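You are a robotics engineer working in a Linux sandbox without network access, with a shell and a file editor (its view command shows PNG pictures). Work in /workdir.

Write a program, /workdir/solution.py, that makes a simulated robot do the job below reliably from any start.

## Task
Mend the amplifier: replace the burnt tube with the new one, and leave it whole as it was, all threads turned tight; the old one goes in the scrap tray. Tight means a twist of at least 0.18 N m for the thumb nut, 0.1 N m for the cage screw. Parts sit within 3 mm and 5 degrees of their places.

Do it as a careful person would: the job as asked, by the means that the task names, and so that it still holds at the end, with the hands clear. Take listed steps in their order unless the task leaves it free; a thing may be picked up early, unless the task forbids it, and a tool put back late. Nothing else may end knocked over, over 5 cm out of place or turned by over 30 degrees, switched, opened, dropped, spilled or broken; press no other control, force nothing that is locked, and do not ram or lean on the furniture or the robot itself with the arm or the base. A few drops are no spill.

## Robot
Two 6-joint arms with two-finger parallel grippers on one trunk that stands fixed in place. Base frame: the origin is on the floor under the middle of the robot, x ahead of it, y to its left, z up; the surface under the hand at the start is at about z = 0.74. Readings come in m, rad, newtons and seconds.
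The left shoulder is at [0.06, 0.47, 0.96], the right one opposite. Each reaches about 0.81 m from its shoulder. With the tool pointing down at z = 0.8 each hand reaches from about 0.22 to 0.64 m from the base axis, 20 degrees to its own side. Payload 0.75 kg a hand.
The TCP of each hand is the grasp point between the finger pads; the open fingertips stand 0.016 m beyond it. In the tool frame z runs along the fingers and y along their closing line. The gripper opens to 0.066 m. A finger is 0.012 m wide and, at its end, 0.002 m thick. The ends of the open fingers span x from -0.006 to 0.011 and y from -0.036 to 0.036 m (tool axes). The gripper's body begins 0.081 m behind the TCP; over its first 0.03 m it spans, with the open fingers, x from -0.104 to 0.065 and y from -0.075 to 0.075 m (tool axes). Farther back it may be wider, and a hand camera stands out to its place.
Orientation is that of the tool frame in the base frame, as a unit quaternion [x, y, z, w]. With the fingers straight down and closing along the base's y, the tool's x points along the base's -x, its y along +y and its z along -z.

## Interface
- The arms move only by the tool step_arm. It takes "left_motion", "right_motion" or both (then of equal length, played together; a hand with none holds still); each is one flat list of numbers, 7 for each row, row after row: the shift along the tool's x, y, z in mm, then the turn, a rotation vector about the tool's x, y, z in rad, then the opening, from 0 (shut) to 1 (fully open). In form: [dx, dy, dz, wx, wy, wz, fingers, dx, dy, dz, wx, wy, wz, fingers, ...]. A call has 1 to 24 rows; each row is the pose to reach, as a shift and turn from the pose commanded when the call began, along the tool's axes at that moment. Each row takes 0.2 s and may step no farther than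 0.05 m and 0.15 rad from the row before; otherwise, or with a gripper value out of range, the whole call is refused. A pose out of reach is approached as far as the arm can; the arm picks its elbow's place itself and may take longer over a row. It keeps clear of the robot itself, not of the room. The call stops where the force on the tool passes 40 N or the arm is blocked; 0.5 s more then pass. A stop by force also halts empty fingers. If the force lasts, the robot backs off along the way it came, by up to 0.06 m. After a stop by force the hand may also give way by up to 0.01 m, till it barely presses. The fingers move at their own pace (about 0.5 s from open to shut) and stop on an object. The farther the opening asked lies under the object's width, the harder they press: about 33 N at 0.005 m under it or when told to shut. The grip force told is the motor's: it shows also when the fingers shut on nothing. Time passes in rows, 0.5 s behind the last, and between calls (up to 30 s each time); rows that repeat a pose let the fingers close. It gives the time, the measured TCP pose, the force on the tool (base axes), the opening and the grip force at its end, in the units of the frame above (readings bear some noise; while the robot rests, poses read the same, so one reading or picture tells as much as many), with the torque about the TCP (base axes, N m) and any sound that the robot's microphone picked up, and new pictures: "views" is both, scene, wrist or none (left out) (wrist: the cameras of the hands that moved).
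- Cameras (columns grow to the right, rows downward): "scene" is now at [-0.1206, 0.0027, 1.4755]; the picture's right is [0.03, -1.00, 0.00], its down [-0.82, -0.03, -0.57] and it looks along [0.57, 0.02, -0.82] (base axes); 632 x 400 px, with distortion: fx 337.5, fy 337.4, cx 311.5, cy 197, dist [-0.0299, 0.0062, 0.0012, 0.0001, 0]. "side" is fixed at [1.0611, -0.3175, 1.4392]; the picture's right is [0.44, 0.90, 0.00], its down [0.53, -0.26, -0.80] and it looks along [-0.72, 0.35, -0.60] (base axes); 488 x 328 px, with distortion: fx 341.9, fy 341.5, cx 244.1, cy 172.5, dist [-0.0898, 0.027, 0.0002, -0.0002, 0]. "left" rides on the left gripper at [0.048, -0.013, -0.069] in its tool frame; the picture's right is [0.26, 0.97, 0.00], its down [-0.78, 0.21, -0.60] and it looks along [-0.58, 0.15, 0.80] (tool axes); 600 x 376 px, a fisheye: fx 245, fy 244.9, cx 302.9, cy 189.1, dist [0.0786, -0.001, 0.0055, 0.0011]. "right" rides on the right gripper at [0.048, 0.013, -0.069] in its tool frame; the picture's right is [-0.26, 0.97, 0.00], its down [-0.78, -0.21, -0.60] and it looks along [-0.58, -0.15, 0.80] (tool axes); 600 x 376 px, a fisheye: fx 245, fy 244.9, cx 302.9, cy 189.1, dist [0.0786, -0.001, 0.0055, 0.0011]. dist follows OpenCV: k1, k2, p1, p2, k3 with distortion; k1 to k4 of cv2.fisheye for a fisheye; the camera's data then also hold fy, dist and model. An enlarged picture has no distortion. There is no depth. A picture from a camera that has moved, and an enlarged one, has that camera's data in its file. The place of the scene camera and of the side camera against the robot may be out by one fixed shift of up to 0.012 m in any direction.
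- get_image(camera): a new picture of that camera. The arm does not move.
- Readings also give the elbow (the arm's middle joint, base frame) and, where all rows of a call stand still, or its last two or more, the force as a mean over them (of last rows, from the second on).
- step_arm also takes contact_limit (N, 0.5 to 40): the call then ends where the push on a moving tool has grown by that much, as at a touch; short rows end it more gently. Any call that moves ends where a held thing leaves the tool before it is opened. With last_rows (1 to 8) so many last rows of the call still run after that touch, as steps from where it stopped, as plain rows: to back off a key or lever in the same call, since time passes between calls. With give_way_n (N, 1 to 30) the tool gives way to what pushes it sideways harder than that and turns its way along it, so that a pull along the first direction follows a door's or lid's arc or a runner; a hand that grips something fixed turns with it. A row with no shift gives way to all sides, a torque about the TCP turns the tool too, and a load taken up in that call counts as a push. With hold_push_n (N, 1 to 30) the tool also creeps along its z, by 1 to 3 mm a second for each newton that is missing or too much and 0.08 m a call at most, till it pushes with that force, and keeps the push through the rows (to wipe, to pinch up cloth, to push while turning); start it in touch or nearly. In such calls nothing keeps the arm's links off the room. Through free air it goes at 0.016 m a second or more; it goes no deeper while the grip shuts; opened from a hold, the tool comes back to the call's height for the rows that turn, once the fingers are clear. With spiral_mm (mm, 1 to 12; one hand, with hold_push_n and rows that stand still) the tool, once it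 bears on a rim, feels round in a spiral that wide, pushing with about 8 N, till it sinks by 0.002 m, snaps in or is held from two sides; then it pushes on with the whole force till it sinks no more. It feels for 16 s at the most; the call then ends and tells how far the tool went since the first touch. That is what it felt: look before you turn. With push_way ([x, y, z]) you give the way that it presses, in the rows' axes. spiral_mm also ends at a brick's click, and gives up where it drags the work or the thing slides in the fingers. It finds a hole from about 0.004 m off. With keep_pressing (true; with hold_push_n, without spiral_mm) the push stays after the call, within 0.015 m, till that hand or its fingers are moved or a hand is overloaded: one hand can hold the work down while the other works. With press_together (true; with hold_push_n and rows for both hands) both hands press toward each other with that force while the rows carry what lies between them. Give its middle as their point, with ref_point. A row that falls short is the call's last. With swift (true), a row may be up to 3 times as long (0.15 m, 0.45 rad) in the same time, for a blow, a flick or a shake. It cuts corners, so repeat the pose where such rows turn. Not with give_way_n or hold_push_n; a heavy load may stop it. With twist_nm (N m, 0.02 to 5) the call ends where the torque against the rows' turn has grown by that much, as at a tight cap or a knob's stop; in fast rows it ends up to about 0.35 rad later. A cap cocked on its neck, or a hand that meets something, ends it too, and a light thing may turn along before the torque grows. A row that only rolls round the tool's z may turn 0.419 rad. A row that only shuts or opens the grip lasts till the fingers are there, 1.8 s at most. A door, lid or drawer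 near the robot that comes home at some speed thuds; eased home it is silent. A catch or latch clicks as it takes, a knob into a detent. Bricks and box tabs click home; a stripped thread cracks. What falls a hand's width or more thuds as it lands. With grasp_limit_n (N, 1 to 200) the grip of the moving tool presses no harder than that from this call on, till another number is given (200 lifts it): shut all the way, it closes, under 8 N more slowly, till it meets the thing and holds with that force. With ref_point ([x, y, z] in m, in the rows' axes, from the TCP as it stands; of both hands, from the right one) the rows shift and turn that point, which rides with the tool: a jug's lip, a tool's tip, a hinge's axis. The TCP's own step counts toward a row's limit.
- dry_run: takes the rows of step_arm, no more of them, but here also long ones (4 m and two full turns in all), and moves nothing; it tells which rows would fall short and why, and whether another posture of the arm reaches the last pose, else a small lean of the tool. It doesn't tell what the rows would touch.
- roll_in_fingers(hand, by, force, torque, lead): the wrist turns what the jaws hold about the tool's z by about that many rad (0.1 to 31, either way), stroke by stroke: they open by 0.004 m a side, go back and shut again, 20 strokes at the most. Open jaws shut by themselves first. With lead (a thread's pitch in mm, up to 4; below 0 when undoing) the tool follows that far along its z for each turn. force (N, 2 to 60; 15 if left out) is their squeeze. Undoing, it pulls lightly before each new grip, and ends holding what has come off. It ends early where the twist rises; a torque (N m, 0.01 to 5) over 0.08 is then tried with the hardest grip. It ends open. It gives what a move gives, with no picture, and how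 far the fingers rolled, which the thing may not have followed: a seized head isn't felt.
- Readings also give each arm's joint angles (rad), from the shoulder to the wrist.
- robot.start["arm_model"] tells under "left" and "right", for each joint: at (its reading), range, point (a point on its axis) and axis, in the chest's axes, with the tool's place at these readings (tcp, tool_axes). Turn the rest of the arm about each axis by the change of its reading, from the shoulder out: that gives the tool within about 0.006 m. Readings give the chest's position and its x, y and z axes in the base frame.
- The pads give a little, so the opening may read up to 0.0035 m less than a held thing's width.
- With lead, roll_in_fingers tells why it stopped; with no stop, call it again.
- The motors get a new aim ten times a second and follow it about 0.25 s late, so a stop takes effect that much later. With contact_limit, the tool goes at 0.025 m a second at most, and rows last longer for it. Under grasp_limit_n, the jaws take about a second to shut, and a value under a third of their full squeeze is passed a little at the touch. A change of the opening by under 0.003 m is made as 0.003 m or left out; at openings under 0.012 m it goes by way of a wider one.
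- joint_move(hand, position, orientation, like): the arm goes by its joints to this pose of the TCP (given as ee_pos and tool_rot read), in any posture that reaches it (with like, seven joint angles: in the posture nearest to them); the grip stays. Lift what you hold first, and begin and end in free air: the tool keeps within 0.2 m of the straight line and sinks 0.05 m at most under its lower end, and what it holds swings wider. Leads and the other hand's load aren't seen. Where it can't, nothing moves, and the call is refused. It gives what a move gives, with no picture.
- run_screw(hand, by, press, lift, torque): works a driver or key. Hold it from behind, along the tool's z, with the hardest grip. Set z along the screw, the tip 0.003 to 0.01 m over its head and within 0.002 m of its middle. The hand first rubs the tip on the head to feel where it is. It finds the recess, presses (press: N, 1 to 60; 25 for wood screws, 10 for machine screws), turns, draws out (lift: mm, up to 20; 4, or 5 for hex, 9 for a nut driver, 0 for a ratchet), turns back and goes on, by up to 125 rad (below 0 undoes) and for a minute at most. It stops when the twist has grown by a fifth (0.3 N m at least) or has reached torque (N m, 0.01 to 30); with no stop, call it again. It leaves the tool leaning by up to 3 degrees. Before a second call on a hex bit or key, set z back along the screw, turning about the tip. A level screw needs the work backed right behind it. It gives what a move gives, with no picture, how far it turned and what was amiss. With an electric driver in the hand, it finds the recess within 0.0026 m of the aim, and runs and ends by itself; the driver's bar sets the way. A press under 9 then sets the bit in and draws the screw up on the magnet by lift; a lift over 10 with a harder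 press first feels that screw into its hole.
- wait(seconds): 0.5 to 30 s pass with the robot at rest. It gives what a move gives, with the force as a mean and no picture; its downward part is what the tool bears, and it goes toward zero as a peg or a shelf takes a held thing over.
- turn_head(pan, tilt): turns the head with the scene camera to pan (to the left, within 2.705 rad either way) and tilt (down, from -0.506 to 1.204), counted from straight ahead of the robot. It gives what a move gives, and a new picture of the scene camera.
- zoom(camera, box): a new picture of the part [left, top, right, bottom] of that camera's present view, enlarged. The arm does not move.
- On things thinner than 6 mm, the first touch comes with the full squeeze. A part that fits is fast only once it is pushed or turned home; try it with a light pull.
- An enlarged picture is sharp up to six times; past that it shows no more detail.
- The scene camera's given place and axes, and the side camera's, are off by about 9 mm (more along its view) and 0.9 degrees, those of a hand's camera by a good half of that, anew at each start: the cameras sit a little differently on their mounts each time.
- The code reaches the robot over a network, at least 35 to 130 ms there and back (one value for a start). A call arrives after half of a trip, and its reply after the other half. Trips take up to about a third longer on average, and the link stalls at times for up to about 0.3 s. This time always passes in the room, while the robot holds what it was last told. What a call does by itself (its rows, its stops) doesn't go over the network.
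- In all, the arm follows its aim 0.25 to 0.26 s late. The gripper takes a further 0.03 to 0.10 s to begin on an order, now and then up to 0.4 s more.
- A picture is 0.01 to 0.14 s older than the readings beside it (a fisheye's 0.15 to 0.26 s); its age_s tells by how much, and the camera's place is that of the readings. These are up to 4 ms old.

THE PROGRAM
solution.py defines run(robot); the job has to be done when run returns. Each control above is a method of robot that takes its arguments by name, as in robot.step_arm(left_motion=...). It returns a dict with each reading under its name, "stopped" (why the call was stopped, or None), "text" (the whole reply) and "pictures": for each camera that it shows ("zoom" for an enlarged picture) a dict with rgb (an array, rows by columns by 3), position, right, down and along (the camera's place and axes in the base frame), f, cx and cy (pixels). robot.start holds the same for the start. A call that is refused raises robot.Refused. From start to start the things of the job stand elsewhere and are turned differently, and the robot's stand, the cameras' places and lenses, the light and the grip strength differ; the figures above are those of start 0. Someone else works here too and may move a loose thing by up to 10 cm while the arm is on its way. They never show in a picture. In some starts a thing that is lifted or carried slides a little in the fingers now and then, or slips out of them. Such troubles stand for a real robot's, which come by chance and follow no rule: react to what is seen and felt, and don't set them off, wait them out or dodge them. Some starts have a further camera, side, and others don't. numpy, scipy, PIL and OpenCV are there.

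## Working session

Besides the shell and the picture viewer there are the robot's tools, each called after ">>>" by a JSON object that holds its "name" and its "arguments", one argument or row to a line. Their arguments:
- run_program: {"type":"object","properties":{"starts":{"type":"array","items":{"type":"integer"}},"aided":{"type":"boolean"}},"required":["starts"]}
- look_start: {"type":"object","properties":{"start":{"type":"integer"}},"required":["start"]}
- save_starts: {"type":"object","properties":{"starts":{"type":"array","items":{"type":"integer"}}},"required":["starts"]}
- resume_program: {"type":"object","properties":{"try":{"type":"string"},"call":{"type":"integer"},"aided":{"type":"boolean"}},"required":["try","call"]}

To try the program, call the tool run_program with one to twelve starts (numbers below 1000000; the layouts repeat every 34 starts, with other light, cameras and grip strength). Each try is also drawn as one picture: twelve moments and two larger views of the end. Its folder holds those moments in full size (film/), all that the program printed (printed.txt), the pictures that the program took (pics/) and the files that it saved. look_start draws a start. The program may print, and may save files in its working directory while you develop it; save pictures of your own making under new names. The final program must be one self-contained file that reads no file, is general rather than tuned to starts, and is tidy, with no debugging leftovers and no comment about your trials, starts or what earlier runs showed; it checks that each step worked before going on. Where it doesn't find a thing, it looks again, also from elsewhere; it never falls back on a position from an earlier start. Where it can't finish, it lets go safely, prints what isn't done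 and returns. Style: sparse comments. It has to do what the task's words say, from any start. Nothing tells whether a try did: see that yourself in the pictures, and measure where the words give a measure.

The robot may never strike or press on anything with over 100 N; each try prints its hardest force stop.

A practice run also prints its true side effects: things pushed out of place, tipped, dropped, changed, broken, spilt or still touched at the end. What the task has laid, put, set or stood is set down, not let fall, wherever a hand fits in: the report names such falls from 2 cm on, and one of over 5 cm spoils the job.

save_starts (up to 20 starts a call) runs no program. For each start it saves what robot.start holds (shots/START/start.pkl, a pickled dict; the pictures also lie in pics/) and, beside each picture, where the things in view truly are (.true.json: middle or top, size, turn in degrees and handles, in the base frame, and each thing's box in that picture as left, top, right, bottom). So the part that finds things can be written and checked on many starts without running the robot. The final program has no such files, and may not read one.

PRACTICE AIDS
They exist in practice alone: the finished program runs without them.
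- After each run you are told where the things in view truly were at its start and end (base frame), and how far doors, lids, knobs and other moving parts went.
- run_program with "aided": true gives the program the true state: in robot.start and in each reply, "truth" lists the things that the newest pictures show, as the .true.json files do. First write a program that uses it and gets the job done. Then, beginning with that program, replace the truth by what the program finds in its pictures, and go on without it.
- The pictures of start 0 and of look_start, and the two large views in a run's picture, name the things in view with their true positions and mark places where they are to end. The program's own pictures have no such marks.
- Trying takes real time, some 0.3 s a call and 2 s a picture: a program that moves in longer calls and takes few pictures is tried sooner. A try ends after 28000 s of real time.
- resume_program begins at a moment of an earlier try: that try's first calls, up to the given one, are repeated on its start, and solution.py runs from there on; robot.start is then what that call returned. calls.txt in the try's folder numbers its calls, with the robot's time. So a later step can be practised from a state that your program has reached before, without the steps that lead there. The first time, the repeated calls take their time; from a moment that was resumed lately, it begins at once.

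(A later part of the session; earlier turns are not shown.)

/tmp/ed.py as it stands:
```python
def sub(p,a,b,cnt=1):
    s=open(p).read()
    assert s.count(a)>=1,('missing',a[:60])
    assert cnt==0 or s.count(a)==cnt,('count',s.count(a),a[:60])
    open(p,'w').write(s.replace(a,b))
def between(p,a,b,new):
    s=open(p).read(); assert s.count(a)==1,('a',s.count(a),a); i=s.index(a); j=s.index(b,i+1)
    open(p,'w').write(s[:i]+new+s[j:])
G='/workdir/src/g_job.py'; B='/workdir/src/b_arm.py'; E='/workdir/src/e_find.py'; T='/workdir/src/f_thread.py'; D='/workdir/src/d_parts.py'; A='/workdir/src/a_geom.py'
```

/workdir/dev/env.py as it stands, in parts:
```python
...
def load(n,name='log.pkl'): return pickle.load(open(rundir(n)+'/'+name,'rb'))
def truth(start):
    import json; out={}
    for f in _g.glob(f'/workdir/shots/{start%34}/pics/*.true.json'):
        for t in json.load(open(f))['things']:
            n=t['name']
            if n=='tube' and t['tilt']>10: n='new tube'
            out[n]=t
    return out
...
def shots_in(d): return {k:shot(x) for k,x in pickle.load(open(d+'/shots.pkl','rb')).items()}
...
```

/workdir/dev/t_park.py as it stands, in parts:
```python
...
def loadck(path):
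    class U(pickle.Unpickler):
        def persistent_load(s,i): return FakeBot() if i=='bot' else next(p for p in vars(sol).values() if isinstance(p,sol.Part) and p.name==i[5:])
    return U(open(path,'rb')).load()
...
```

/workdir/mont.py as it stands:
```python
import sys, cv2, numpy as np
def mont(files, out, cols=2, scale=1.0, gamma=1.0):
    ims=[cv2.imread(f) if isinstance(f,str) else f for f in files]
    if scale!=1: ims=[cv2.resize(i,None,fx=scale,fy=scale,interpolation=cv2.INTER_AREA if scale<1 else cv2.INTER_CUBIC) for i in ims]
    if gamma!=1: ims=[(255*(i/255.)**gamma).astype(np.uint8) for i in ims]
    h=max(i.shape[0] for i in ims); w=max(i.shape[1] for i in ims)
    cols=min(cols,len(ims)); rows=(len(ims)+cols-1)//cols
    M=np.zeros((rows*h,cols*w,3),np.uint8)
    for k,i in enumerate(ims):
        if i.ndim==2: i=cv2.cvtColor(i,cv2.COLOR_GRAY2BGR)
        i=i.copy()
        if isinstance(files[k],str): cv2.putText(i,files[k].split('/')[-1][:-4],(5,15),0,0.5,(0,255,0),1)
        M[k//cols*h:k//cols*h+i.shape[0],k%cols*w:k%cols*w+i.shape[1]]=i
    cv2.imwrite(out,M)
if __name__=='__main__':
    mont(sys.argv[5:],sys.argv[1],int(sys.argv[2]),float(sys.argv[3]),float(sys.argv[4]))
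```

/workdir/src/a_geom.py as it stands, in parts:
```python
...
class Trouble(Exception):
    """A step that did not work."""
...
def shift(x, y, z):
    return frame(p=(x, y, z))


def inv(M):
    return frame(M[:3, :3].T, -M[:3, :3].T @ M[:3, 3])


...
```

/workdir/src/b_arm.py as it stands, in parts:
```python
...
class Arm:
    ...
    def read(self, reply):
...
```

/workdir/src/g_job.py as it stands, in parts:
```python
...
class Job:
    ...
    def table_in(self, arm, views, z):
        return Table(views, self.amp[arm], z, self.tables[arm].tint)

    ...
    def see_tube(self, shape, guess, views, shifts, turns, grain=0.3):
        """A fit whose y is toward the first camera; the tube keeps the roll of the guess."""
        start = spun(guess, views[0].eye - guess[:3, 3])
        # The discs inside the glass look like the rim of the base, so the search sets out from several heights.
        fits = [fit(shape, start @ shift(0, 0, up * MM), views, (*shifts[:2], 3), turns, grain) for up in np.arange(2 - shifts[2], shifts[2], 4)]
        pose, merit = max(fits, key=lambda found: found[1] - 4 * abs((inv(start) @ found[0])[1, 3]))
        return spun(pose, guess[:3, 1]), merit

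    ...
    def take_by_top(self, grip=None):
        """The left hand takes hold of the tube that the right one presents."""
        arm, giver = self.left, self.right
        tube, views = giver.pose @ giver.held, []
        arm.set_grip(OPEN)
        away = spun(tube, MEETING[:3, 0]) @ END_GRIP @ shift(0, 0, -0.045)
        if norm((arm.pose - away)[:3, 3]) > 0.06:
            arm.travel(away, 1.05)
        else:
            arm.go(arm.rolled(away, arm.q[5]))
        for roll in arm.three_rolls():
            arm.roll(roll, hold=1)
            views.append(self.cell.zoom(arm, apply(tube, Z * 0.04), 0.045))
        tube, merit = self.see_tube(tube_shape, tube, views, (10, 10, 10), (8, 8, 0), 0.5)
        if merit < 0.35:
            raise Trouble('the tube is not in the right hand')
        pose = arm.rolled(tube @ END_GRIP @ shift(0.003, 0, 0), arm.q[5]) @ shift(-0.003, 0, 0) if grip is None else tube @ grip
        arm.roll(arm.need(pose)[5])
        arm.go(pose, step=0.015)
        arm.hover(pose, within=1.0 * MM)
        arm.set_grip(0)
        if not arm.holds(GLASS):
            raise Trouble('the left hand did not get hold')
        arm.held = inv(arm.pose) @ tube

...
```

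```bash
cd /workdir; cat > /tmp/depth.py <<'E'
import re,glob,numpy as np,ast
ax=np.array([0,1,1])/2**.5
rows=[]
for d in sorted(glob.glob('runs/0[78]*_start*/log.txt')):
    L=open(d).read().split('\n'); last=None; buf=[]; first=True
    for l in L:
        m=re.match(r'# fit\d+ tube_shape v=3 at \[(.*?)\] moved \[(.*?)\] \[(.*?)\] merit (\S+)',l)
        if m:
            buf.append((np.array(m[1].split(),float),np.array(m[2].split(),float),float(m[4])))
            continue
        if len(buf)==5 and buf[0][0][2]>930:
            g=buf[2][0]-buf[2][1]; b=max(buf,key=lambda r:r[2]); last=(b[0]-g)@ax
        buf=[]
        if l.startswith('# misses') and last is not None:
            mm=np.array(ast.literal_eval(l[9:l.index(']]')+2])); miss=np.median(mm[:,2])
            rows.append((d.split('/')[1],first,last,miss)); last=None; first=False
for r in rows:
    if r[1]: print(r[0],'fit moved %.1f  miss %.1f  giver error %.1f'%(r[2],r[3],r[2]+r[3]))
A=np.array([r[2:] for r in rows if r[1]])
print(len(A),'fit err',A[:,1].mean(),A[:,1].std(),'giver',A.sum(1).mean(),A.sum(1).std())
for w in (0,.25,.5,.75,1): e=A.sum(1)-w*A[:,0]; print(w,e.mean().round(1),e.std().round(1),np.abs(e).max().round(1))
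print([ (r[0],round(r[2]+r[3],1)) for r in rows if not r[1]])
E
python /tmp/depth.py
```

```text
080_start344 fit moved -4.5  miss 1.4  giver error -3.1
080_start351 fit moved 1.7  miss -2.6  giver error -0.9
080_start352 fit moved -2.9  miss 3.2  giver error 0.4
080_start355 fit moved 1.9  miss -5.6  giver error -3.7
080_start358 fit moved -3.8  miss -4.6  giver error -8.4
080_start360 fit moved -3.3  miss 1.2  giver error -2.1
080_start364 fit moved -0.6  miss -2.4  giver error -3.0
080_start367 fit moved -5.9  miss -3.7  giver error -9.6
080_start405 fit moved -3.1  miss 0.8  giver error -2.4
081_start351 fit moved 2.3  miss -6.0  giver error -3.7
081_start358 fit moved 0.5  miss -3.4  giver error -2.9
081_start367 fit moved -3.0  miss -3.0  giver error -5.9
081_start373 fit moved -1.2  miss -0.8  giver error -2.0
081_start414 fit moved 1.2  miss -0.7  giver error 0.5
081_start416 fit moved -2.1  miss -0.3  giver error -2.4
081_start418 fit moved -4.2  miss 0.2  giver error -4.0
081_start421 fit moved 0.7  miss -4.2  giver error -3.5
081_start424 fit moved 0.6  miss -5.5  giver error -4.9
081_start425 fit moved -5.7  miss 3.1  giver error -2.6
081_start427 fit moved 0.3  miss -3.5  giver error -3.3
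088_start442 fit moved 1.1  miss -2.3  giver error -1.2
088_start443 fit moved -0.4  miss -2.7  giver error -3.1
088_start450 fit moved -0.4  miss -0.3  giver error -0.7
088_start451 fit moved -4.7  miss -0.3  giver error -5.0
088_start452 fit moved -0.8  miss -2.5  giver error -3.3
088_start453 fit moved 1.4  miss -1.9  giver error -0.5
088_start457 fit moved 3.0  miss -7.5  giver error -4.5
088_start460 fit moved -0.5  miss -2.8  giver error -3.2
088_start467 fit moved 7.1  miss -5.3  giver error 1.8
088_start473 fit moved -2.5  miss 1.0  giver error -1.5
088_start490 fit moved 4.8  miss -1.8  giver error 3.1
089_start511 fit moved 2.2  miss -6.9  giver error -4.7
089_start514 fit moved -5.2  miss -1.1  giver error -6.3
089_start518 fit moved -4.2  miss 1.2  giver error -2.9
089_start519 fit moved -4.2  miss 0.9  giver error -3.3
089_start521 fit moved 1.9  miss -0.8  giver error 1.1
089_start524 fit moved 6.8  miss -6.9  giver error -0.1
089_start525 fit moved 3.0  miss -6.9  giver error -3.9
089_start531 fit moved -5.2  miss -1.9  giver error -7.0
089_start537 fit moved 0.1  miss -0.9  giver error -0.7
089_start541 fit moved -3.7  miss 2.6  giver error -1.1
089_start555 fit moved 0.8  miss -1.3  giver error -0.5
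089_start558 fit moved 8.6  miss -8.2  giver error 0.4
43 fit err -2.1569767441860463 2.920966338097099 giver -2.67497357226457 2.5482446014270104
0 -2.7 2.5 9.6
0.25 -2.5 2.2 8.1
0.5 -2.4 2.1 6.6
0.75 -2.3 2.4 6.8
1 -2.2 2.9 8.2
[('080_start344', np.float64(-2.9)), ('080_start355', np.float64(-3.3)), ('080_start405', np.float64(-4.1)), ('081_start351', np.float64(-2.3)), ('081_start358', np.float64(-3.4)), ('081_start358', np.float64(-4.3)), ('081_start358', np.float64(-4.1)), ('081_start358', np.float64(-1.8)), ('081_start367', np.float64(-4.3)), ('081_start373', np.float64(-3.2)), ('081_start414', np.float64(-3.1)), ('088_start457', np.float64(-2.2)), ('088_start467', np.float64(-1.1)), ('088_start467', np.float64(-3.0)), ('088_start473', np.float64(-4.3)), ('089_start514', np.float64(-3.1)), ('089_start518', np.float64(-3.5)), ('089_start524', np.float64(-1.9)), ('089_start524', np.float64(-2.6)), ('089_start524', np.float64(-3.3)), ('089_start531', np.float64(-4.3)), ('089_start537', np.float64(-4.4)), ('089_start541', np.float64(-3.0)), ('089_start558', np.float64(-3.9)), ('089_start558', np.float64(-3.6)), ('089_start558', np.float64(-3.5)), ('089_start558', np.float64(-3.6)), ('089_start558', np.float64(-3.0)), ('089_start558', np.float64(-4.1)), ('089_start558', np.float64(-2.8)), ('089_start558', np.float64(-3.6)), ('089_start558', np.float64(-3.3)), ('089_start558', np.float64(-3.3)), ('089_start558', np.float64(-5.0)), ('089_start558', np.float64(-4.4)), ('089_start558', np.float64(-3.2)), ('089_start558', np.float64(-4.2)), ('089_start558', np.float64(-2.4)), ('089_start558', np.float64(-4.3)), ('089_start558', np.float64(-2.5)), ('089_start558', np.float64(-2.8)), ('089_start558', np.float64(-3.4))]
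```

```bash
cd /workdir; cat > /tmp/e1.py <<'E'
exec(open('/tmp/ed.py').read())
sub(G,"""        tube, merit = self.see_tube(tube_shape, tube, views, (10, 10, 10), (8, 8, 0), 0.5)
        if merit < 0.35:
            raise Trouble('the tube is not in the right hand')
""","""        seen, merit = self.see_tube(tube_shape, tube, views, (10, 10, 10), (8, 8, 0), 0.5)
        if merit < 0.35:
            raise Trouble('the tube is not in the right hand')
        # Views from above tell little of the distance, so that is mostly taken from the other hand, which yields a little.
        tube = seen @ shift(0, 0, -0.7 * (inv(tube) @ seen)[2, 3] - 0.0025)
""")
E
python /tmp/e1.py; grep -n "TROUBLE\|# close\|locate_tube" runs/089_start518/log.txt | cut -c1-170 | awk 'NR<=50'; cat dev/t_park.py | head -30; ls runs/089_start518 | head -30
```

```text
1510:348 612.5 r set_grip<look_about<locate_tube n=1 tip=[ 519.5 -249.5  795.9] tilt=[ 0.3 -0.4] q6=0.358 bend=1.13 w=65.7 sq=0 F=[-6.2 -2.8 -0.3] 
1513:351 619.9 get_image look<look_about<locate_tube 
1514:352 622.0 r roll<look_about<locate_tube n=7 tip=[ 691.9 -444.7  928.9] tilt=[19.9  0.6] q6=0.007 bend=0.55 w=65.7 sq=0 F=[-1.  -0.2 -5.1] 
1515:353 622.0 get_image look<look_about<locate_tube 
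1516:354 624.1 r roll<look_about<locate_tube n=7 tip=[ 690.6 -444.4  924.9] tilt=[19.6  0.7] q6=-2.094 bend=0.57 w=65.7 sq=0 F=[ 8.7  0.7 -3.9] 
1517:355 624.1 get_image look<look_about<locate_tube 
1530:# close 0.24434435877184407
1531:356 626.2 r set_grip<look_about<locate_tube n=1 tip=[ 690.8 -444.4  926. ] tilt=[19.7  0.7] q6=-2.097 bend=0.57 w=65.7 sq=0 F=[10.1  0.1 -3.2] 
1533:358 629.2 get_image look<look_about<locate_tube 
1534:359 631.2 r roll<look_about<locate_tube n=7 tip=[ 621.3 -526.3  925.7] tilt=[ 2.8 -0.3] q6=-0.003 bend=0.56 w=65.7 sq=0 F=[31.8 -3.2  3.4] 
1535:360 631.2 get_image look<look_about<locate_tube 
1536:361 633.2 r roll<look_about<locate_tube n=7 tip=[ 621.4 -526.4  927.4] tilt=[ 2.9 -0.2] q6=2.094 bend=0.56 w=65.7 sq=0 F=[10.8 -1.5 -2.5] 
1537:362 633.2 get_image look<look_about<locate_tube 
1556:# close 0.3271982643330484
1577:363 638.0 r set_grip<look_about<locate_tube n=1 tip=[ 621.4 -526.4  928.4] tilt=[ 3.  -0.2] q6=2.095 bend=0.56 w=65.7 sq=0 F=[15.  -1.1 -0.7] 
1579:365 641.0 get_image look<look_about<locate_tube 
1580:366 643.0 r roll<look_about<locate_tube n=7 tip=[ 691.6 -441.8  930. ] tilt=[19.9  0.8] q6=0.004 bend=0.55 w=65.7 sq=0 F=[25.9  1.1  4. ] 
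1581:367 643.0 get_image look<look_about<locate_tube 
1582:368 645.2 r roll<look_about<locate_tube n=7 tip=[ 691.1 -441.3  929. ] tilt=[19.8  0.9] q6=-2.095 bend=0.56 w=65.7 sq=0 F=[10.7  1.1 -1.9] 
1583:369 645.2 get_image look<look_about<locate_tube 
1596:# close 0.280066628432627
1597:370 647.3 r set_grip<look_about<locate_tube n=1 tip=[ 691.  -441.2  929.5] tilt=[19.8  0.9] q6=-2.095 bend=0.56 w=65.7 sq=0 F=[16.1  0.6  0.2] 
1599:372 650.3 get_image look<look_about<locate_tube 
1600:373 652.3 r roll<look_about<locate_tube n=7 tip=[ 620.7 -526.4  928.7] tilt=[ 2.9 -0.3] q6=-0.004 bend=0.56 w=65.7 sq=0 F=[23.6 -2.4  2.6] 
1601:374 652.3 get_image look<look_about<locate_tube 
1602:375 654.3 r roll<look_about<locate_tube n=7 tip=[ 620.7 -526.4  928.5] tilt=[ 2.9 -0.3] q6=2.090 bend=0.57 w=65.7 sq=0 F=[-2.1  0.3 -6.1] 
1603:376 654.3 get_image look<look_about<locate_tube 
1622:# close 0.2782714575878645
1624:378 657.6 r set_grip<survey<locate_tube n=1 tip=[ 620.6 -526.6  929.8] tilt=[ 3.  -0.3] q6=2.096 bend=0.56 w=65.7 sq=0 F=[-3.   0.6 -4.6] 
1627:381 666.6 get_image look<survey<locate_tube 
1629:383 670.0 get_image look<survey<locate_tube 
1631:385 673.1 get_image look<survey<locate_tube 
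1633:387 676.8 get_image look<survey<locate_tube 
1635:389 679.0 get_image look<survey<locate_tube 
1637:391 681.2 get_image look<survey<locate_tube 
1658:392 684.1 r set_grip<look_about<locate_tube n=1 tip=[ 265.  -418.8 1032.5] tilt=[-14.8   8.1] q6=0.596 bend=1.78 w=65.7 sq=0 F=[10.2  2.4  1.7] 
1660:394 688.3 get_image look<look_about<locate_tube 
1661:395 690.3 r roll<look_about<locate_tube n=7 tip=[ 337.1 -173.1  926.9] tilt=[-0.2 -0.4] q6=0.000 bend=1.49 w=65.7 sq=0 F=[-5.5 -7.   0.3] 
1662:396 690.3 get_image look<look_about<locate_tube 
1663:397 692.3 r roll<look_about<locate_tube n=7 tip=[ 336.8 -173.4  926.5] tilt=[-0.3 -0.5] q6=-2.090 bend=1.49 w=65.7 sq=0 F=[2.5 2.3 4.9] 
1664:398 692.3 get_image look<look_about<locate_tube 
1685:# close 0.3048729211257875
1686:399 692.3 zoom zoom<locate_tube<pick_tube 
1706:400 696.9 r set_grip<look_about<locate_tube n=1 tip=[ 336.3 -173.9  925.4] tilt=[-0.3 -0.6] q6=-2.093 bend=1.49 w=65.7 sq=0 F=[1.2 2.4 2.7] 
1708:402 702.1 get_image look<look_about<locate_tube 
1709:403 704.1 r roll<look_about<locate_tube n=7 tip=[ 438.1 -635.4  925.6] tilt=[-0.5  0.3] q6=-0.006 bend=1.46 w=65.7 sq=0 F=[ 3.9 -1.5  4. ] 
1710:404 704.1 get_image look<look_about<locate_tube 
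1711:405 706.1 r roll<look_about<locate_tube n=7 tip=[ 437.9 -635.3  925.5] tilt=[-0.5  0.3] q6=2.091 bend=1.46 w=65.7 sq=0 F=[ 3.  -0.2  2.6] 
1712:406 706.1 get_image look<look_about<locate_tube 
1727:# close 0.12737359040384455
exec(open('/workdir/dev/drv.py').read())
class FakeBot:
    pass
def loadck(path):
    class U(pickle.Unpickler):
        def persistent_load(s,i): return FakeBot() if i=='bot' else next(p for p in vars(sol).values() if isinstance(p,sol.Part) and p.name==i[5:])
    return U(open(path,'rb')).load()
if __name__=='__main__':
    ims=[]
    for d in sys.argv[1:]:
        job=loadck(_g.glob(f'runs/{d}/ck_*nutoff.pkl')[0]); t=job.tables[job.left]
        im=np.dstack([np.nan_to_num(t.bright,nan=-2)*100+150]*3).clip(0,255).astype(np.uint8); im[t.room==0,2]=200; im=cv2.resize(im,None,fx=2,fy=2,interpolation=cv2.INTER_NEAREST)
        px=lambda p: tuple(int(v) for v in ((p[:2]-t.origin)/t.pitch*2)[::-1])
        for part,M in job.parked.items(): cv2.polylines(im,[np.array([px(p) for p in apply(M,np.array([(1,1,0),(1,-1,0),(-1,-1,0),(-1,1,0)])*part.size*MM/2)])],True,(0,255,0),2)
        cv2.circle(im,px(job.left.chain.points[1]),6,(255,0,0),-1)
        ims.append(im[::-1,::-1])
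    cv2.imwrite('v/a.png',np.vstack(ims))
calls.txt
ck_106.0_amp.pkl
ck_1751.7_new.pkl
ck_1795.5_baron.pkl
ck_1839.5_nuton.pkl
ck_1990.2_nuttight.pkl
ck_208.7_u0.pkl
ck_2084.3_cageon.pkl
ck_2342.5_d0.pkl
ck_2534.6_d1.pkl
ck_330.8_u1.pkl
ck_370.0_cageoff.pkl
ck_497.1_nutoff.pkl
ck_528.2_baroff.pkl
ck_540.7_which.pkl
ck_607.6_scrap.pkl
ck_79.2_cal.pkl
f
film
film.png
fits.pkl
log.txt
pics
printed.txt
shots.pkl
solution.py
```

```bash
cd /workdir; sed -n 1,200p dev/env.py | head -60; sed -n 1490,1512p runs/089_start518/log.txt | cut -c1-170;  grep -n "TROUBLE" runs/089_start518/log.txt; cat runs/089_start518/printed.txt | tail -20 | cut -c1-200
```

```text
import glob as _g, pickle, sys, time, os
import types
sol=types.ModuleType('sol'); sys.modules['sol']=sol
for _f in sorted(_g.glob('/workdir/src/[a-y]_*.py')): exec(compile(open(_f).read(),_f,'exec'),sol.__dict__)
globals().update({k:v for k,v in sol.__dict__.items() if not k.startswith('__')})
np.set_printoptions(precision=4,suppress=True,linewidth=170)
class Rec:
    def __init__(s,robot):
        s.robot=robot; s.log=[('start',{},robot.start)]; s.Refused=robot.Refused; s.start=robot.start
    def __getattr__(s,name):
        def f(**kw):
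            r=getattr(s.robot,name)(**kw); s.log.append((name,kw,r)); return r
        return f
    def save(s,fn='log.pkl'): pickle.dump(s.log,open(fn,'wb'))
def rundir(n): return _g.glob(f'/workdir/runs/{n:03d}_*')[0]
def load(n,name='log.pkl'): return pickle.load(open(rundir(n)+'/'+name,'rb'))
def truth(start):
    import json; out={}
    for f in _g.glob(f'/workdir/shots/{start%34}/pics/*.true.json'):
        for t in json.load(open(f))['things']:
            n=t['name']
            if n=='tube' and t['tilt']>10: n='new tube'
            out[n]=t
    return out
def start_no(): return int(os.getcwd().split('start')[-1].split('_')[0])
SHOTS={}
def keep(name,v):
    SHOTS[name]=dict(rgb=v.rgb,focal=v.focal,centre=v.centre,model=v.model,dist=v.dist,pose=v.pose.copy(),tool=v.owner.pose if hasattr(v.owner,'pose') else None); 
    os.makedirs('s',exist_ok=True); cv2.imwrite(f's/{name}.png',v.rgb[...,::-1]); return v
def shot(d):
    p=dict(rgb=d['rgb'],f=d['focal'][0],fy=d['focal'][1],cx=d['centre'][0],cy=d['centre'][1],model=d['model'],dist=d['dist'],right=d['pose'][:3,0],down=d['pose'][:3,1],along=d['pose'][:3,2],position=d['pose'][:3,3])
    v=View(p); v.tool=d['tool']; return v
def shots(n): return {k:shot(d) for k,d in load(n,'shots.pkl').items()}
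def quick(robot,n=None,anchor=True):
    n=start_no() if n is None else n
    rb=Rec(robot); now=robot.start; resumed=now['clock']>0
    if resumed: rb.start=pickle.load(open(f'/workdir/shots/{n}/start.pkl','rb'))
    cell=Cell(rb); cell.reply=now
    for a,e in zip(cell.arms,pickle.load(open(f'/workdir/dev/cal/{n}.pkl','rb'))): a.errors=e; a.read(now); a.grip=min(1,a.width/OPEN) if a.squeeze<3 else 0
    for a in cell.arms:
        a.aim=a.q+a.sag(a.q)
        if anchor: cell.anchor(a,a.aim)
    return rb,cell
def roll(arm,q6,step=0.4,**o):
    a=arm.aim.copy(); n=int(np.ceil(abs(q6-a[5])/step)); path=[np.r_[a[:5],t] for t in np.linspace(a[5],q6,max(n,1)+1)[1:]]
    return arm.cell.play({arm:path},**o)
def done(rb): rb.save(); pickle.dump(SHOTS,open('shots.pkl','wb'))
def aim_at(arm,point,eye_dir,dist,roll=0):
    """tool pose with the camera looking at point from direction eye_dir, gripper body as high as possible"""
    z=-unit(eye_dir); best=None
    for a in np.arange(0,6.28,0.1):
        x=unit(np.cross(z,Z+1e-3*X)); x=rot(z*a)@x; C=frame(np.c_[x,np.cross(z,x),z],np.array(point)-z*dist); M=C@inv(arm.mount); m=arm.chain.margin(arm.joints_for(M))
        if m>0.05 and (best is None or M[2,3]>best[0]): best=(M[2,3],M)
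    return best[1]
def ortho(v,M,xr,yr,px=600,grid=None,gamma=0.7,label=''):
    """view on the xy-plane of frame M; ranges in mm; x to the right, y down"""
    s=px/max(xr[1]-xr[0],yr[1]-yr[0]); xs=xr[0]+np.arange(int((xr[1]-xr[0])*s))/s; ys=yr[0]+np.arange(int((yr[1]-yr[0])*s))/s
    P=np.stack([*np.meshgrid(xs,ys),np.zeros((len(ys),len(xs)))],-1)*MM
    uv=v.project(apply(M,P)).astype(np.float32); im=cv2.remap(v.rgb[...,::-1].copy(),uv,None,cv2.INTER_CUBIC); im=(255*(im/255.)**gamma).astype(np.uint8)
    if grid:
# fit1075 tube_shape v=4 at [ 338.1 -193.6  757.8] moved [-2.4  6.1 -0.1] [ 0.6  1.1 15.2] merit 0.35
# fit1076 tube_shape v=4 at [ 339.3 -195.   759. ] moved [ 1.2 -1.4  1.2] [0.7 0.3 3.8] merit 0.32
# fit1077 tube_shape v=4 at [ 359.1 -127.1  756.1] moved [ 1.5  9.2 -1.8] [ 0.4  0.3 -7.2] merit 0.27
# fit1078 tube_shape v=4 at [ 355.1 -126.1  754.7] moved [-3.9  1.  -1.4] [-0.8 -0.2  5.1] merit 0.29
# fit1079 tube_shape v=4 at [ 367.  -125.7  758.2] moved [ -3.  -10.8   0.3] [-0.4  0.7  0.9] merit 0.21
# fit1080 tube_shape v=4 at [ 367.3 -125.8  758.1] moved [ 0.3 -0.2 -0.1] [-0.4  0.4 -0.9] merit 0.22
# fit1081 tube_shape v=4 at [418.  -78.1 757.6] moved [-6.  -0.9 -0.4] [  0.8   1.5 -14. ] merit 0.19
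# fit1082 tube_shape v=4 at [416.7 -87.3 756.5] moved [-1.3 -9.3 -1.1] [-0.2 -0.2  3.2] merit 0.28
# fit1083 tube_shape v=4 at [ 579.3 -581.8  755.6] moved [-3.   1.1 -2.3] [  1.8  -0.8 -14.4] merit 0.27
# fit1084 tube_shape v=4 at [ 577.5 -582.2  754.7] moved [-1.8 -0.4 -0.9] [ 0.5 -0.1 -2.8] merit 0.35
# fit1085 tube_shape v=4 at [ 569.4 -515.9  760.7] moved [9.7 5.3 2.8] [  1.5   1.9 -13.4] merit 0.28
# fit1086 tube_shape v=4 at [ 573.2 -512.8  760.8] moved [3.8 3.1 0.1] [ 0.4  0.5 -4.1] merit 0.32
# fit1087 tube_shape v=4 at [ 721.2 -445.9  757.8] moved [ 3.5 -5.  -0.2] [ 0.3  0.1 -2.7] merit 0.32
# fit1088 tube_shape v=4 at [ 721.9 -446.7  757.6] moved [ 0.7 -0.8 -0.2] [ 0.1  0.1 -0.9] merit 0.33
# fit1089 tube_shape v=4 at [ 646.2 -441.2  756.8] moved [-6.1 -6.1 -1.1] [0.6 2.8 3.6] merit 0.30
# fit1090 tube_shape v=4 at [ 646.2 -441.7  756.6] moved [ 0.1 -0.5 -0.2] [0.  0.5 0.2] merit 0.31
# fit1091 tube_shape v=4 at [298.9 -75.2 759.5] moved [ 0.9 -0.2  0.5] [0. 0. 0.] merit 0.13
# fit1092 tube_shape v=4 at [299.4 -75.  759.8] moved [0.6 0.1 0.3] [0. 0. 0.] merit 0.13
# fit1093 tube_shape v=4 at [ 253.4 -213.1  759.5] moved [-2.6 -9.1  0.5] [0. 0. 0.] merit 0.16
# fit1094 tube_shape v=4 at [ 253.7 -214.5  759.6] moved [ 0.3 -1.4  0.1] [0. 0. 0.] merit 0.16
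348 612.5 r set_grip<look_about<locate_tube n=1 tip=[ 519.5 -249.5  795.9] tilt=[ 0.3 -0.4] q6=0.358 bend=1.13 w=65.7 sq=0 F=[-6.2 -2.8 -0.3] 
349 618.0 r go<travel<look_about n=24 tip=[ 673.6 -422.   981.7] tilt=[17.9  1.6] q6=1.900 bend=0.42 w=65.7 sq=0 F=[-28.   -1.5  -7.9] 
350 619.9 r go<travel<look_about n=7 tip=[ 691.4 -444.6  928.6] tilt=[19.7  0.7] q6=2.103 bend=0.55 w=65.7 sq=0 F=[29.4  2.1  4.9] 
1999:# TROUBLE the tube is not in sight Trouble ['fit_new:909', 'pick_tube:784', 'locate_tube:737']
2501:# TROUBLE the tube is not in sight Trouble ['fit_new:909', 'pick_tube:784', 'locate_tube:737']
3034:# TROUBLE the tube is not in sight Trouble ['fit_new:909', 'pick_tube:784', 'locate_tube:737']
3551:# TROUBLE the tube is not in sight Trouble ['fit_new:909', 'pick_tube:784', 'locate_tube:737']
plug the new tube in: the tube is not in sight
   at call 494 ('Trouble', ['fit_new:909', 'pick_tube:784', 'locate_tube:737'])
plug the new tube in: the tube is not in sight
   at call 643 ('Trouble', ['fit_new:909', 'pick_tube:784', 'locate_tube:737'])
plug the new tube in: the tube is not in sight
   at call 800 ('Trouble', ['fit_new:909', 'pick_tube:784', 'locate_tube:737'])
plug the new tube in: the tube is not in sight
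   at call 943 ('Trouble', ['fit_new:909', 'pick_tube:784', 'locate_tube:737'])
['d1@1544'] t=2540 n=1546 real=2658 cpu=229
```

```bash
cd /workdir; sed -n 1665,1690p runs/089_start518/log.txt | cut -c1-150; grep -n "def shots_in" -A8 dev/*.py | head -20; ls runs/089_start518/pics | sed -n 1,3p; ls runs/089_start518/pics | grep -E "^(39[3-9])"; python - <<'E'
exec(open('/workdir/dev/env.py').read())
for k,t in truth(518).items(): print(k,{a:b for a,b in t.items() if a in('middle','top','turn','tilt','size')})
E
```

```text
# fit1195 tube_shape v=3 at [ 337.8 -188.   759.2] moved [-2.7 11.7  1.2] [ 1.7  1.6 17.6] merit 0.31
# fit1196 tube_shape v=3 at [ 338.8 -185.4  759.5] moved [1.  2.6 0.4] [0.1 0.1 2.2] merit 0.30
# fit1197 tube_shape v=3 at [ 356.4 -115.   758.8] moved [-1.1 21.3  0.9] [-0.4 -0.8 10.8] merit 0.32
# fit1198 tube_shape v=3 at [ 356.5 -115.9  759.1] moved [ 0.1 -1.   0.3] [-0.8  0.   0.3] merit 0.29
# fit1199 tube_shape v=2 at [ 436.  -115.8  756.1] moved [ 9.2 -8.9 -1.9] [-0.4 -2.4 -4. ] merit 0.29
# fit1200 tube_shape v=2 at [ 434.1 -117.5  754.9] moved [-1.9 -1.7 -1.2] [ 0.5 -0.  -3.6] merit 0.22
# fit1201 tube_shape v=2 at [353.2 -69.3 762.1] moved [-14.    9.8   4.2] [-1.1 -2.  -1. ] merit 0.24
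# fit1202 tube_shape v=2 at [353.7 -69.2 763. ] moved [0.5 0.1 0.9] [-0.6 -1.  -1.5] merit 0.22
# fit1203 tube_shape v=3 at [ 352.1 -145.5  756.5] moved [ 1.5  2.9 -1.4] [ 0.1 -0.7 -7.2] merit 0.20
# fit1204 tube_shape v=3 at [ 353.8 -144.6  756.8] moved [1.7 0.9 0.3] [ 0.3 -0.1  1.6] merit 0.19
# fit1205 tube_shape v=2 at [383.2 -97.1 759.4] moved [-0.2 -5.6  1.4] [-1.3  0.4  2.4] merit 0.22
# fit1206 tube_shape v=2 at [383.9 -97.6 759.9] moved [ 0.7 -0.5  0.5] [-0.5  0.2  0.2] merit 0.22
# fit1207 tube_shape v=2 at [ 302.3 -197.1  756. ] moved [13.   3.7 -1.9] [-0.6  1.8 -6.5] merit 0.20
# fit1208 tube_shape v=2 at [ 303.2 -196.3  755.5] moved [ 0.9  0.8 -0.5] [0.4 0.8 2.8] merit 0.20
# fit1209 tube_shape v=3 at [ 365.9 -194.4  759.5] moved [11.1  0.8  1.5] [-0.2  3.1 -3.6] merit 0.29
# fit1210 tube_shape v=3 at [ 361.  -192.1  759.3] moved [-4.9  2.3 -0.2] [-0.2  0.5  6.4] merit 0.26
# fit1211 tube_shape v=2 at [ 336.7 -116.8  758.1] moved [ 2.7 -5.8 -0.9] [0. 0. 0.] merit 0.25
# fit1212 tube_shape v=2 at [ 336.4 -116.9  758.3] moved [-0.3 -0.2  0.2] [0. 0. 0.] merit 0.25
# fit1213 tube_shape v=2 at [ 256.8 -117.7  759.3] moved [-2.2 -0.7  0.3] [0. 0. 0.] merit 0.19
# fit1214 tube_shape v=2 at [ 256.4 -117.6  759.4] moved [-0.4  0.1  0.2] [0. 0. 0.] merit 0.18
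# close 0.3048729211257875
399 692.3 zoom zoom<locate_tube<pick_tube 
# fit1215 tube_shape v=1 at [ 338.4 -185.9  760.3] moved [-0.4 -0.4  0.7] [ 1.3  0.1 -0.1] merit 0.21
# fit1216 tube_shape v=4 at [ 435.7 -115.8  757.7] moved [ 8.9 -8.9 -0.3] [-0.8 -2.5 -1.4] merit 0.27
# fit1217 tube_shape v=4 at [ 433.3 -116.7  756.8] moved [-2.4 -0.8 -0.8] [ 0.  -0.3 -1. ] merit 0.22
# fit1218 tube_shape v=4 at [352.4 -72.4 760.6] moved [-14.8   6.7   2.7] [-0.4 -1.5  3.6] merit 0.21
dev/env.py:95:def shots_in(d): return {k:shot(x) for k,x in pickle.load(open(d+'/shots.pkl','rb')).items()}
dev/env.py-96-def draw(v,shape,pose,px=400,margin=1.5,gamma=0.7,label='',old=None):
dev/env.py-97-    P=apply(pose,shape(apply(inv(pose),v.eye))[:,:3]); uv=v.project(P); hid=v.hides(P)
dev/env.py-98-    c=(uv.min(0)+uv.max(0))/2; r=max((uv.max(0)-uv.min(0)).max()/2*margin,12); s=px/(2*r)
dev/env.py-99-    xs=c[0]-r+np.arange(px)/s; ys=c[1]-r+np.arange(px)/s
dev/env.py-100-    o=cv2.remap(v.rgb[...,::-1].copy(),np.stack(np.meshgrid(xs,ys),-1).astype(np.float32),None,cv2.INTER_CUBIC); o=(255*(o/255.)**gamma).astype(np.uint8)
dev/env.py-101-    for q,h in zip((uv-c+r)*s,hid): cv2.circle(o,(int(q[0]*16),int(q[1]*16)),18,(255,0,255) if h else (0,255,0),-1,cv2.LINE_AA,4)
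dev/env.py-102-    cv2.putText(o,label,(3,13),0,0.45,(0,255,255),1); return o
000_left.json
000_left.png
000_right.json
394_right.json
394_right.png
396_right.json
396_right.png
398_right.json
398_right.png
tube retainer bar {'size': [0.106, 0.038, 0.012], 'tilt': 0}
tube cage {'size': [0.252, 0.102, 0.154], 'tilt': 0}
rectifier tube {'size': [0.033, 0.033, 0.078], 'tilt': 0}
tube {'size': [0.033, 0.033, 0.086], 'tilt': 0}
new tube {'size': [0.033, 0.033, 0.086], 'tilt': 94}
thumb nut {'size': [0.026, 0.026, 0.016], 'tilt': 0}
cage screw {'size': [0.011, 0.011, 0.016], 'tilt': 0}
burnt tube {'size': [0.033, 0.033, 0.086], 'tilt': 0}
scrap {'top': [0.488, -0.255, 0.744], 'size': [0.104, 0.134]}
tube power amplifier {'size': [0.28, 0.19, 0.178], 'tilt': 0}
cross screwdriver {'size': [0.204, 0.034, 0.031], 'tilt': 0}
scrap tray {'size': [0.11, 0.14, 0.032], 'tilt': 0}
leaflet {'size': [0.42, 0.193, 0.265], 'tilt': 0}
```

```bash
cd /workdir; cat > /tmp/t518.py <<'E'
exec(open('/workdir/dev/t_park.py').read().split("if __name__")[0])
d='runs/089_start518'
job=loadck(_g.glob(d+'/ck_*scrap.pkl')[0]); S=shots_in(d)
print(list(S)[:3])
key=lambda n:[k for k in S if str(k).startswith(str(n))][0]
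close=[S[key(n)] for n in (394,396,398)]
for v in close: v.owner=job.right
t=job.table_in(job.right,close,TABLE+0.015)
dark=np.nan_to_num(-t.bright-3*(t.red+t.yellow),nan=1).clip(0,1)
sel=lambda a: a[int((0.2-0.1)/.003):int((0.5-.1)/.003), int((-0.32+.66)/.003):int((0.0+.66)/.003)]
ims=[(np.nan_to_num(sel(a))*s+o).clip(0,255).astype(np.uint8) for a,s,o in((dark,255,0),(t.red,300,100),(t.yellow,300,100))]
top=cv2.cvtColor(cv2.resize(np.hstack([i[::-1,::-1] for i in ims]),None,fx=4,fy=4,interpolation=cv2.INTER_NEAREST),cv2.COLOR_GRAY2BGR)
row=np.hstack([cv2.resize(v.rgb[...,::-1],(top.shape[1]//2,int(top.shape[1]//2*376/600))) for v in close[:2]])
cv2.imwrite('v/a.png',np.vstack([top,row]))
E
rm -f v/a.png; python /tmp/t518.py; grep -l "new tube" shots/8/pics/*.true.json | head -1 | xargs python -c "
import json,sys
for t in json.load(open(sys.argv[1]))['things']: print(t['name'],t.get('middle'),t.get('turn'))"
```

```text
[0, 1, 2]Traceback (most recent call last):
  File "/tmp/t518.py", line 6, in <module>
    close=[S[key(n)] for n in (394,396,398)]
             ~~~^^^
  File "/tmp/t518.py", line 5, in <lambda>
    key=lambda n:[k for k in S if str(k).startswith(str(n))][0]
                 ~~~~~~~~~~~~~~~~~~~~~~~~~~~~~~~~~~~~~~~~~~~^^^
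IndexError: list index out of range
Traceback (most recent call last):
  File "<string>", line 3, in <module>
    for t in json.load(open(sys.argv[1]))['things']: print(t['name'],t.get('middle'),t.get('turn'))
                            ~~~~~~~~^^^
IndexError: list index out of range
```

View /workdir/v/a.png

```text
The path /workdir/v/a.png does not exist. Please provide a valid path.
```

```bash
cd /workdir; python - <<'E'
exec(open('/workdir/dev/env.py').read())
F=pickle.load(open('runs/089_start518/fits.pkl','rb'))
for n in (1075,1195,1215): print(n,{k:(v if not hasattr(v,'shape') else v.shape) for k,v in F[n].items()} if isinstance(F[n],dict) else [x if not hasattr(x,'shape') else x.shape for x in F[n]])
print(truth(518)['new tube']); print(truth(518)['cross screwdriver'])
E
```

```text
1075 {'name': 'tube_shape', 'guess': (4, 4), 'pose': (4, 4), 'merit': 0.3528186433741925, 'views': [38, 13, 14, 7], 'shifts': (5, 8, 14), 'turns': (18, 6, 0), 'grain': 1.4}
1195 {'name': 'tube_shape', 'guess': (4, 4), 'pose': (4, 4), 'merit': 0.3101131848566601, 'views': [63, 64, 65], 'shifts': (5, 8, 14), 'turns': (18, 6, 0), 'grain': 1.4}
1215 {'name': 'tube_shape', 'guess': (4, 4), 'pose': (4, 4), 'merit': 0.2146926025142048, 'views': [66], 'shifts': (2, 2, 2), 'turns': (2, 2, 0), 'grain': 0.3}
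{'name': 'tube', 'centre': [0.345, -0.164, 0.755], 'size': [0.033, 0.033, 0.086], 'yaw': -1.0, 'tilt': 94, 'foot_top_z': [0.729, 0.781], 'box': [53, -10, 114, 45]}
{'name': 'cross screwdriver', 'centre': [0.44, -0.093, 0.755], 'size': [0.204, 0.034, 0.031], 'yaw': 3.0, 'tilt': 0, 'foot_top_z': [0.74, 0.771], 'handles': [[0.383, -0.096, 0.755]], 'box': [83, 6, 144, 132]}
```

```bash
cd /workdir; sed -i 's/^key=.*$//; s/^close=.*/close=[S[n] for n in (63,64,65)]/' /tmp/t518.py; rm -f v/a.png; python /tmp/t518.py
```

```text
[0, 1, 2]
```

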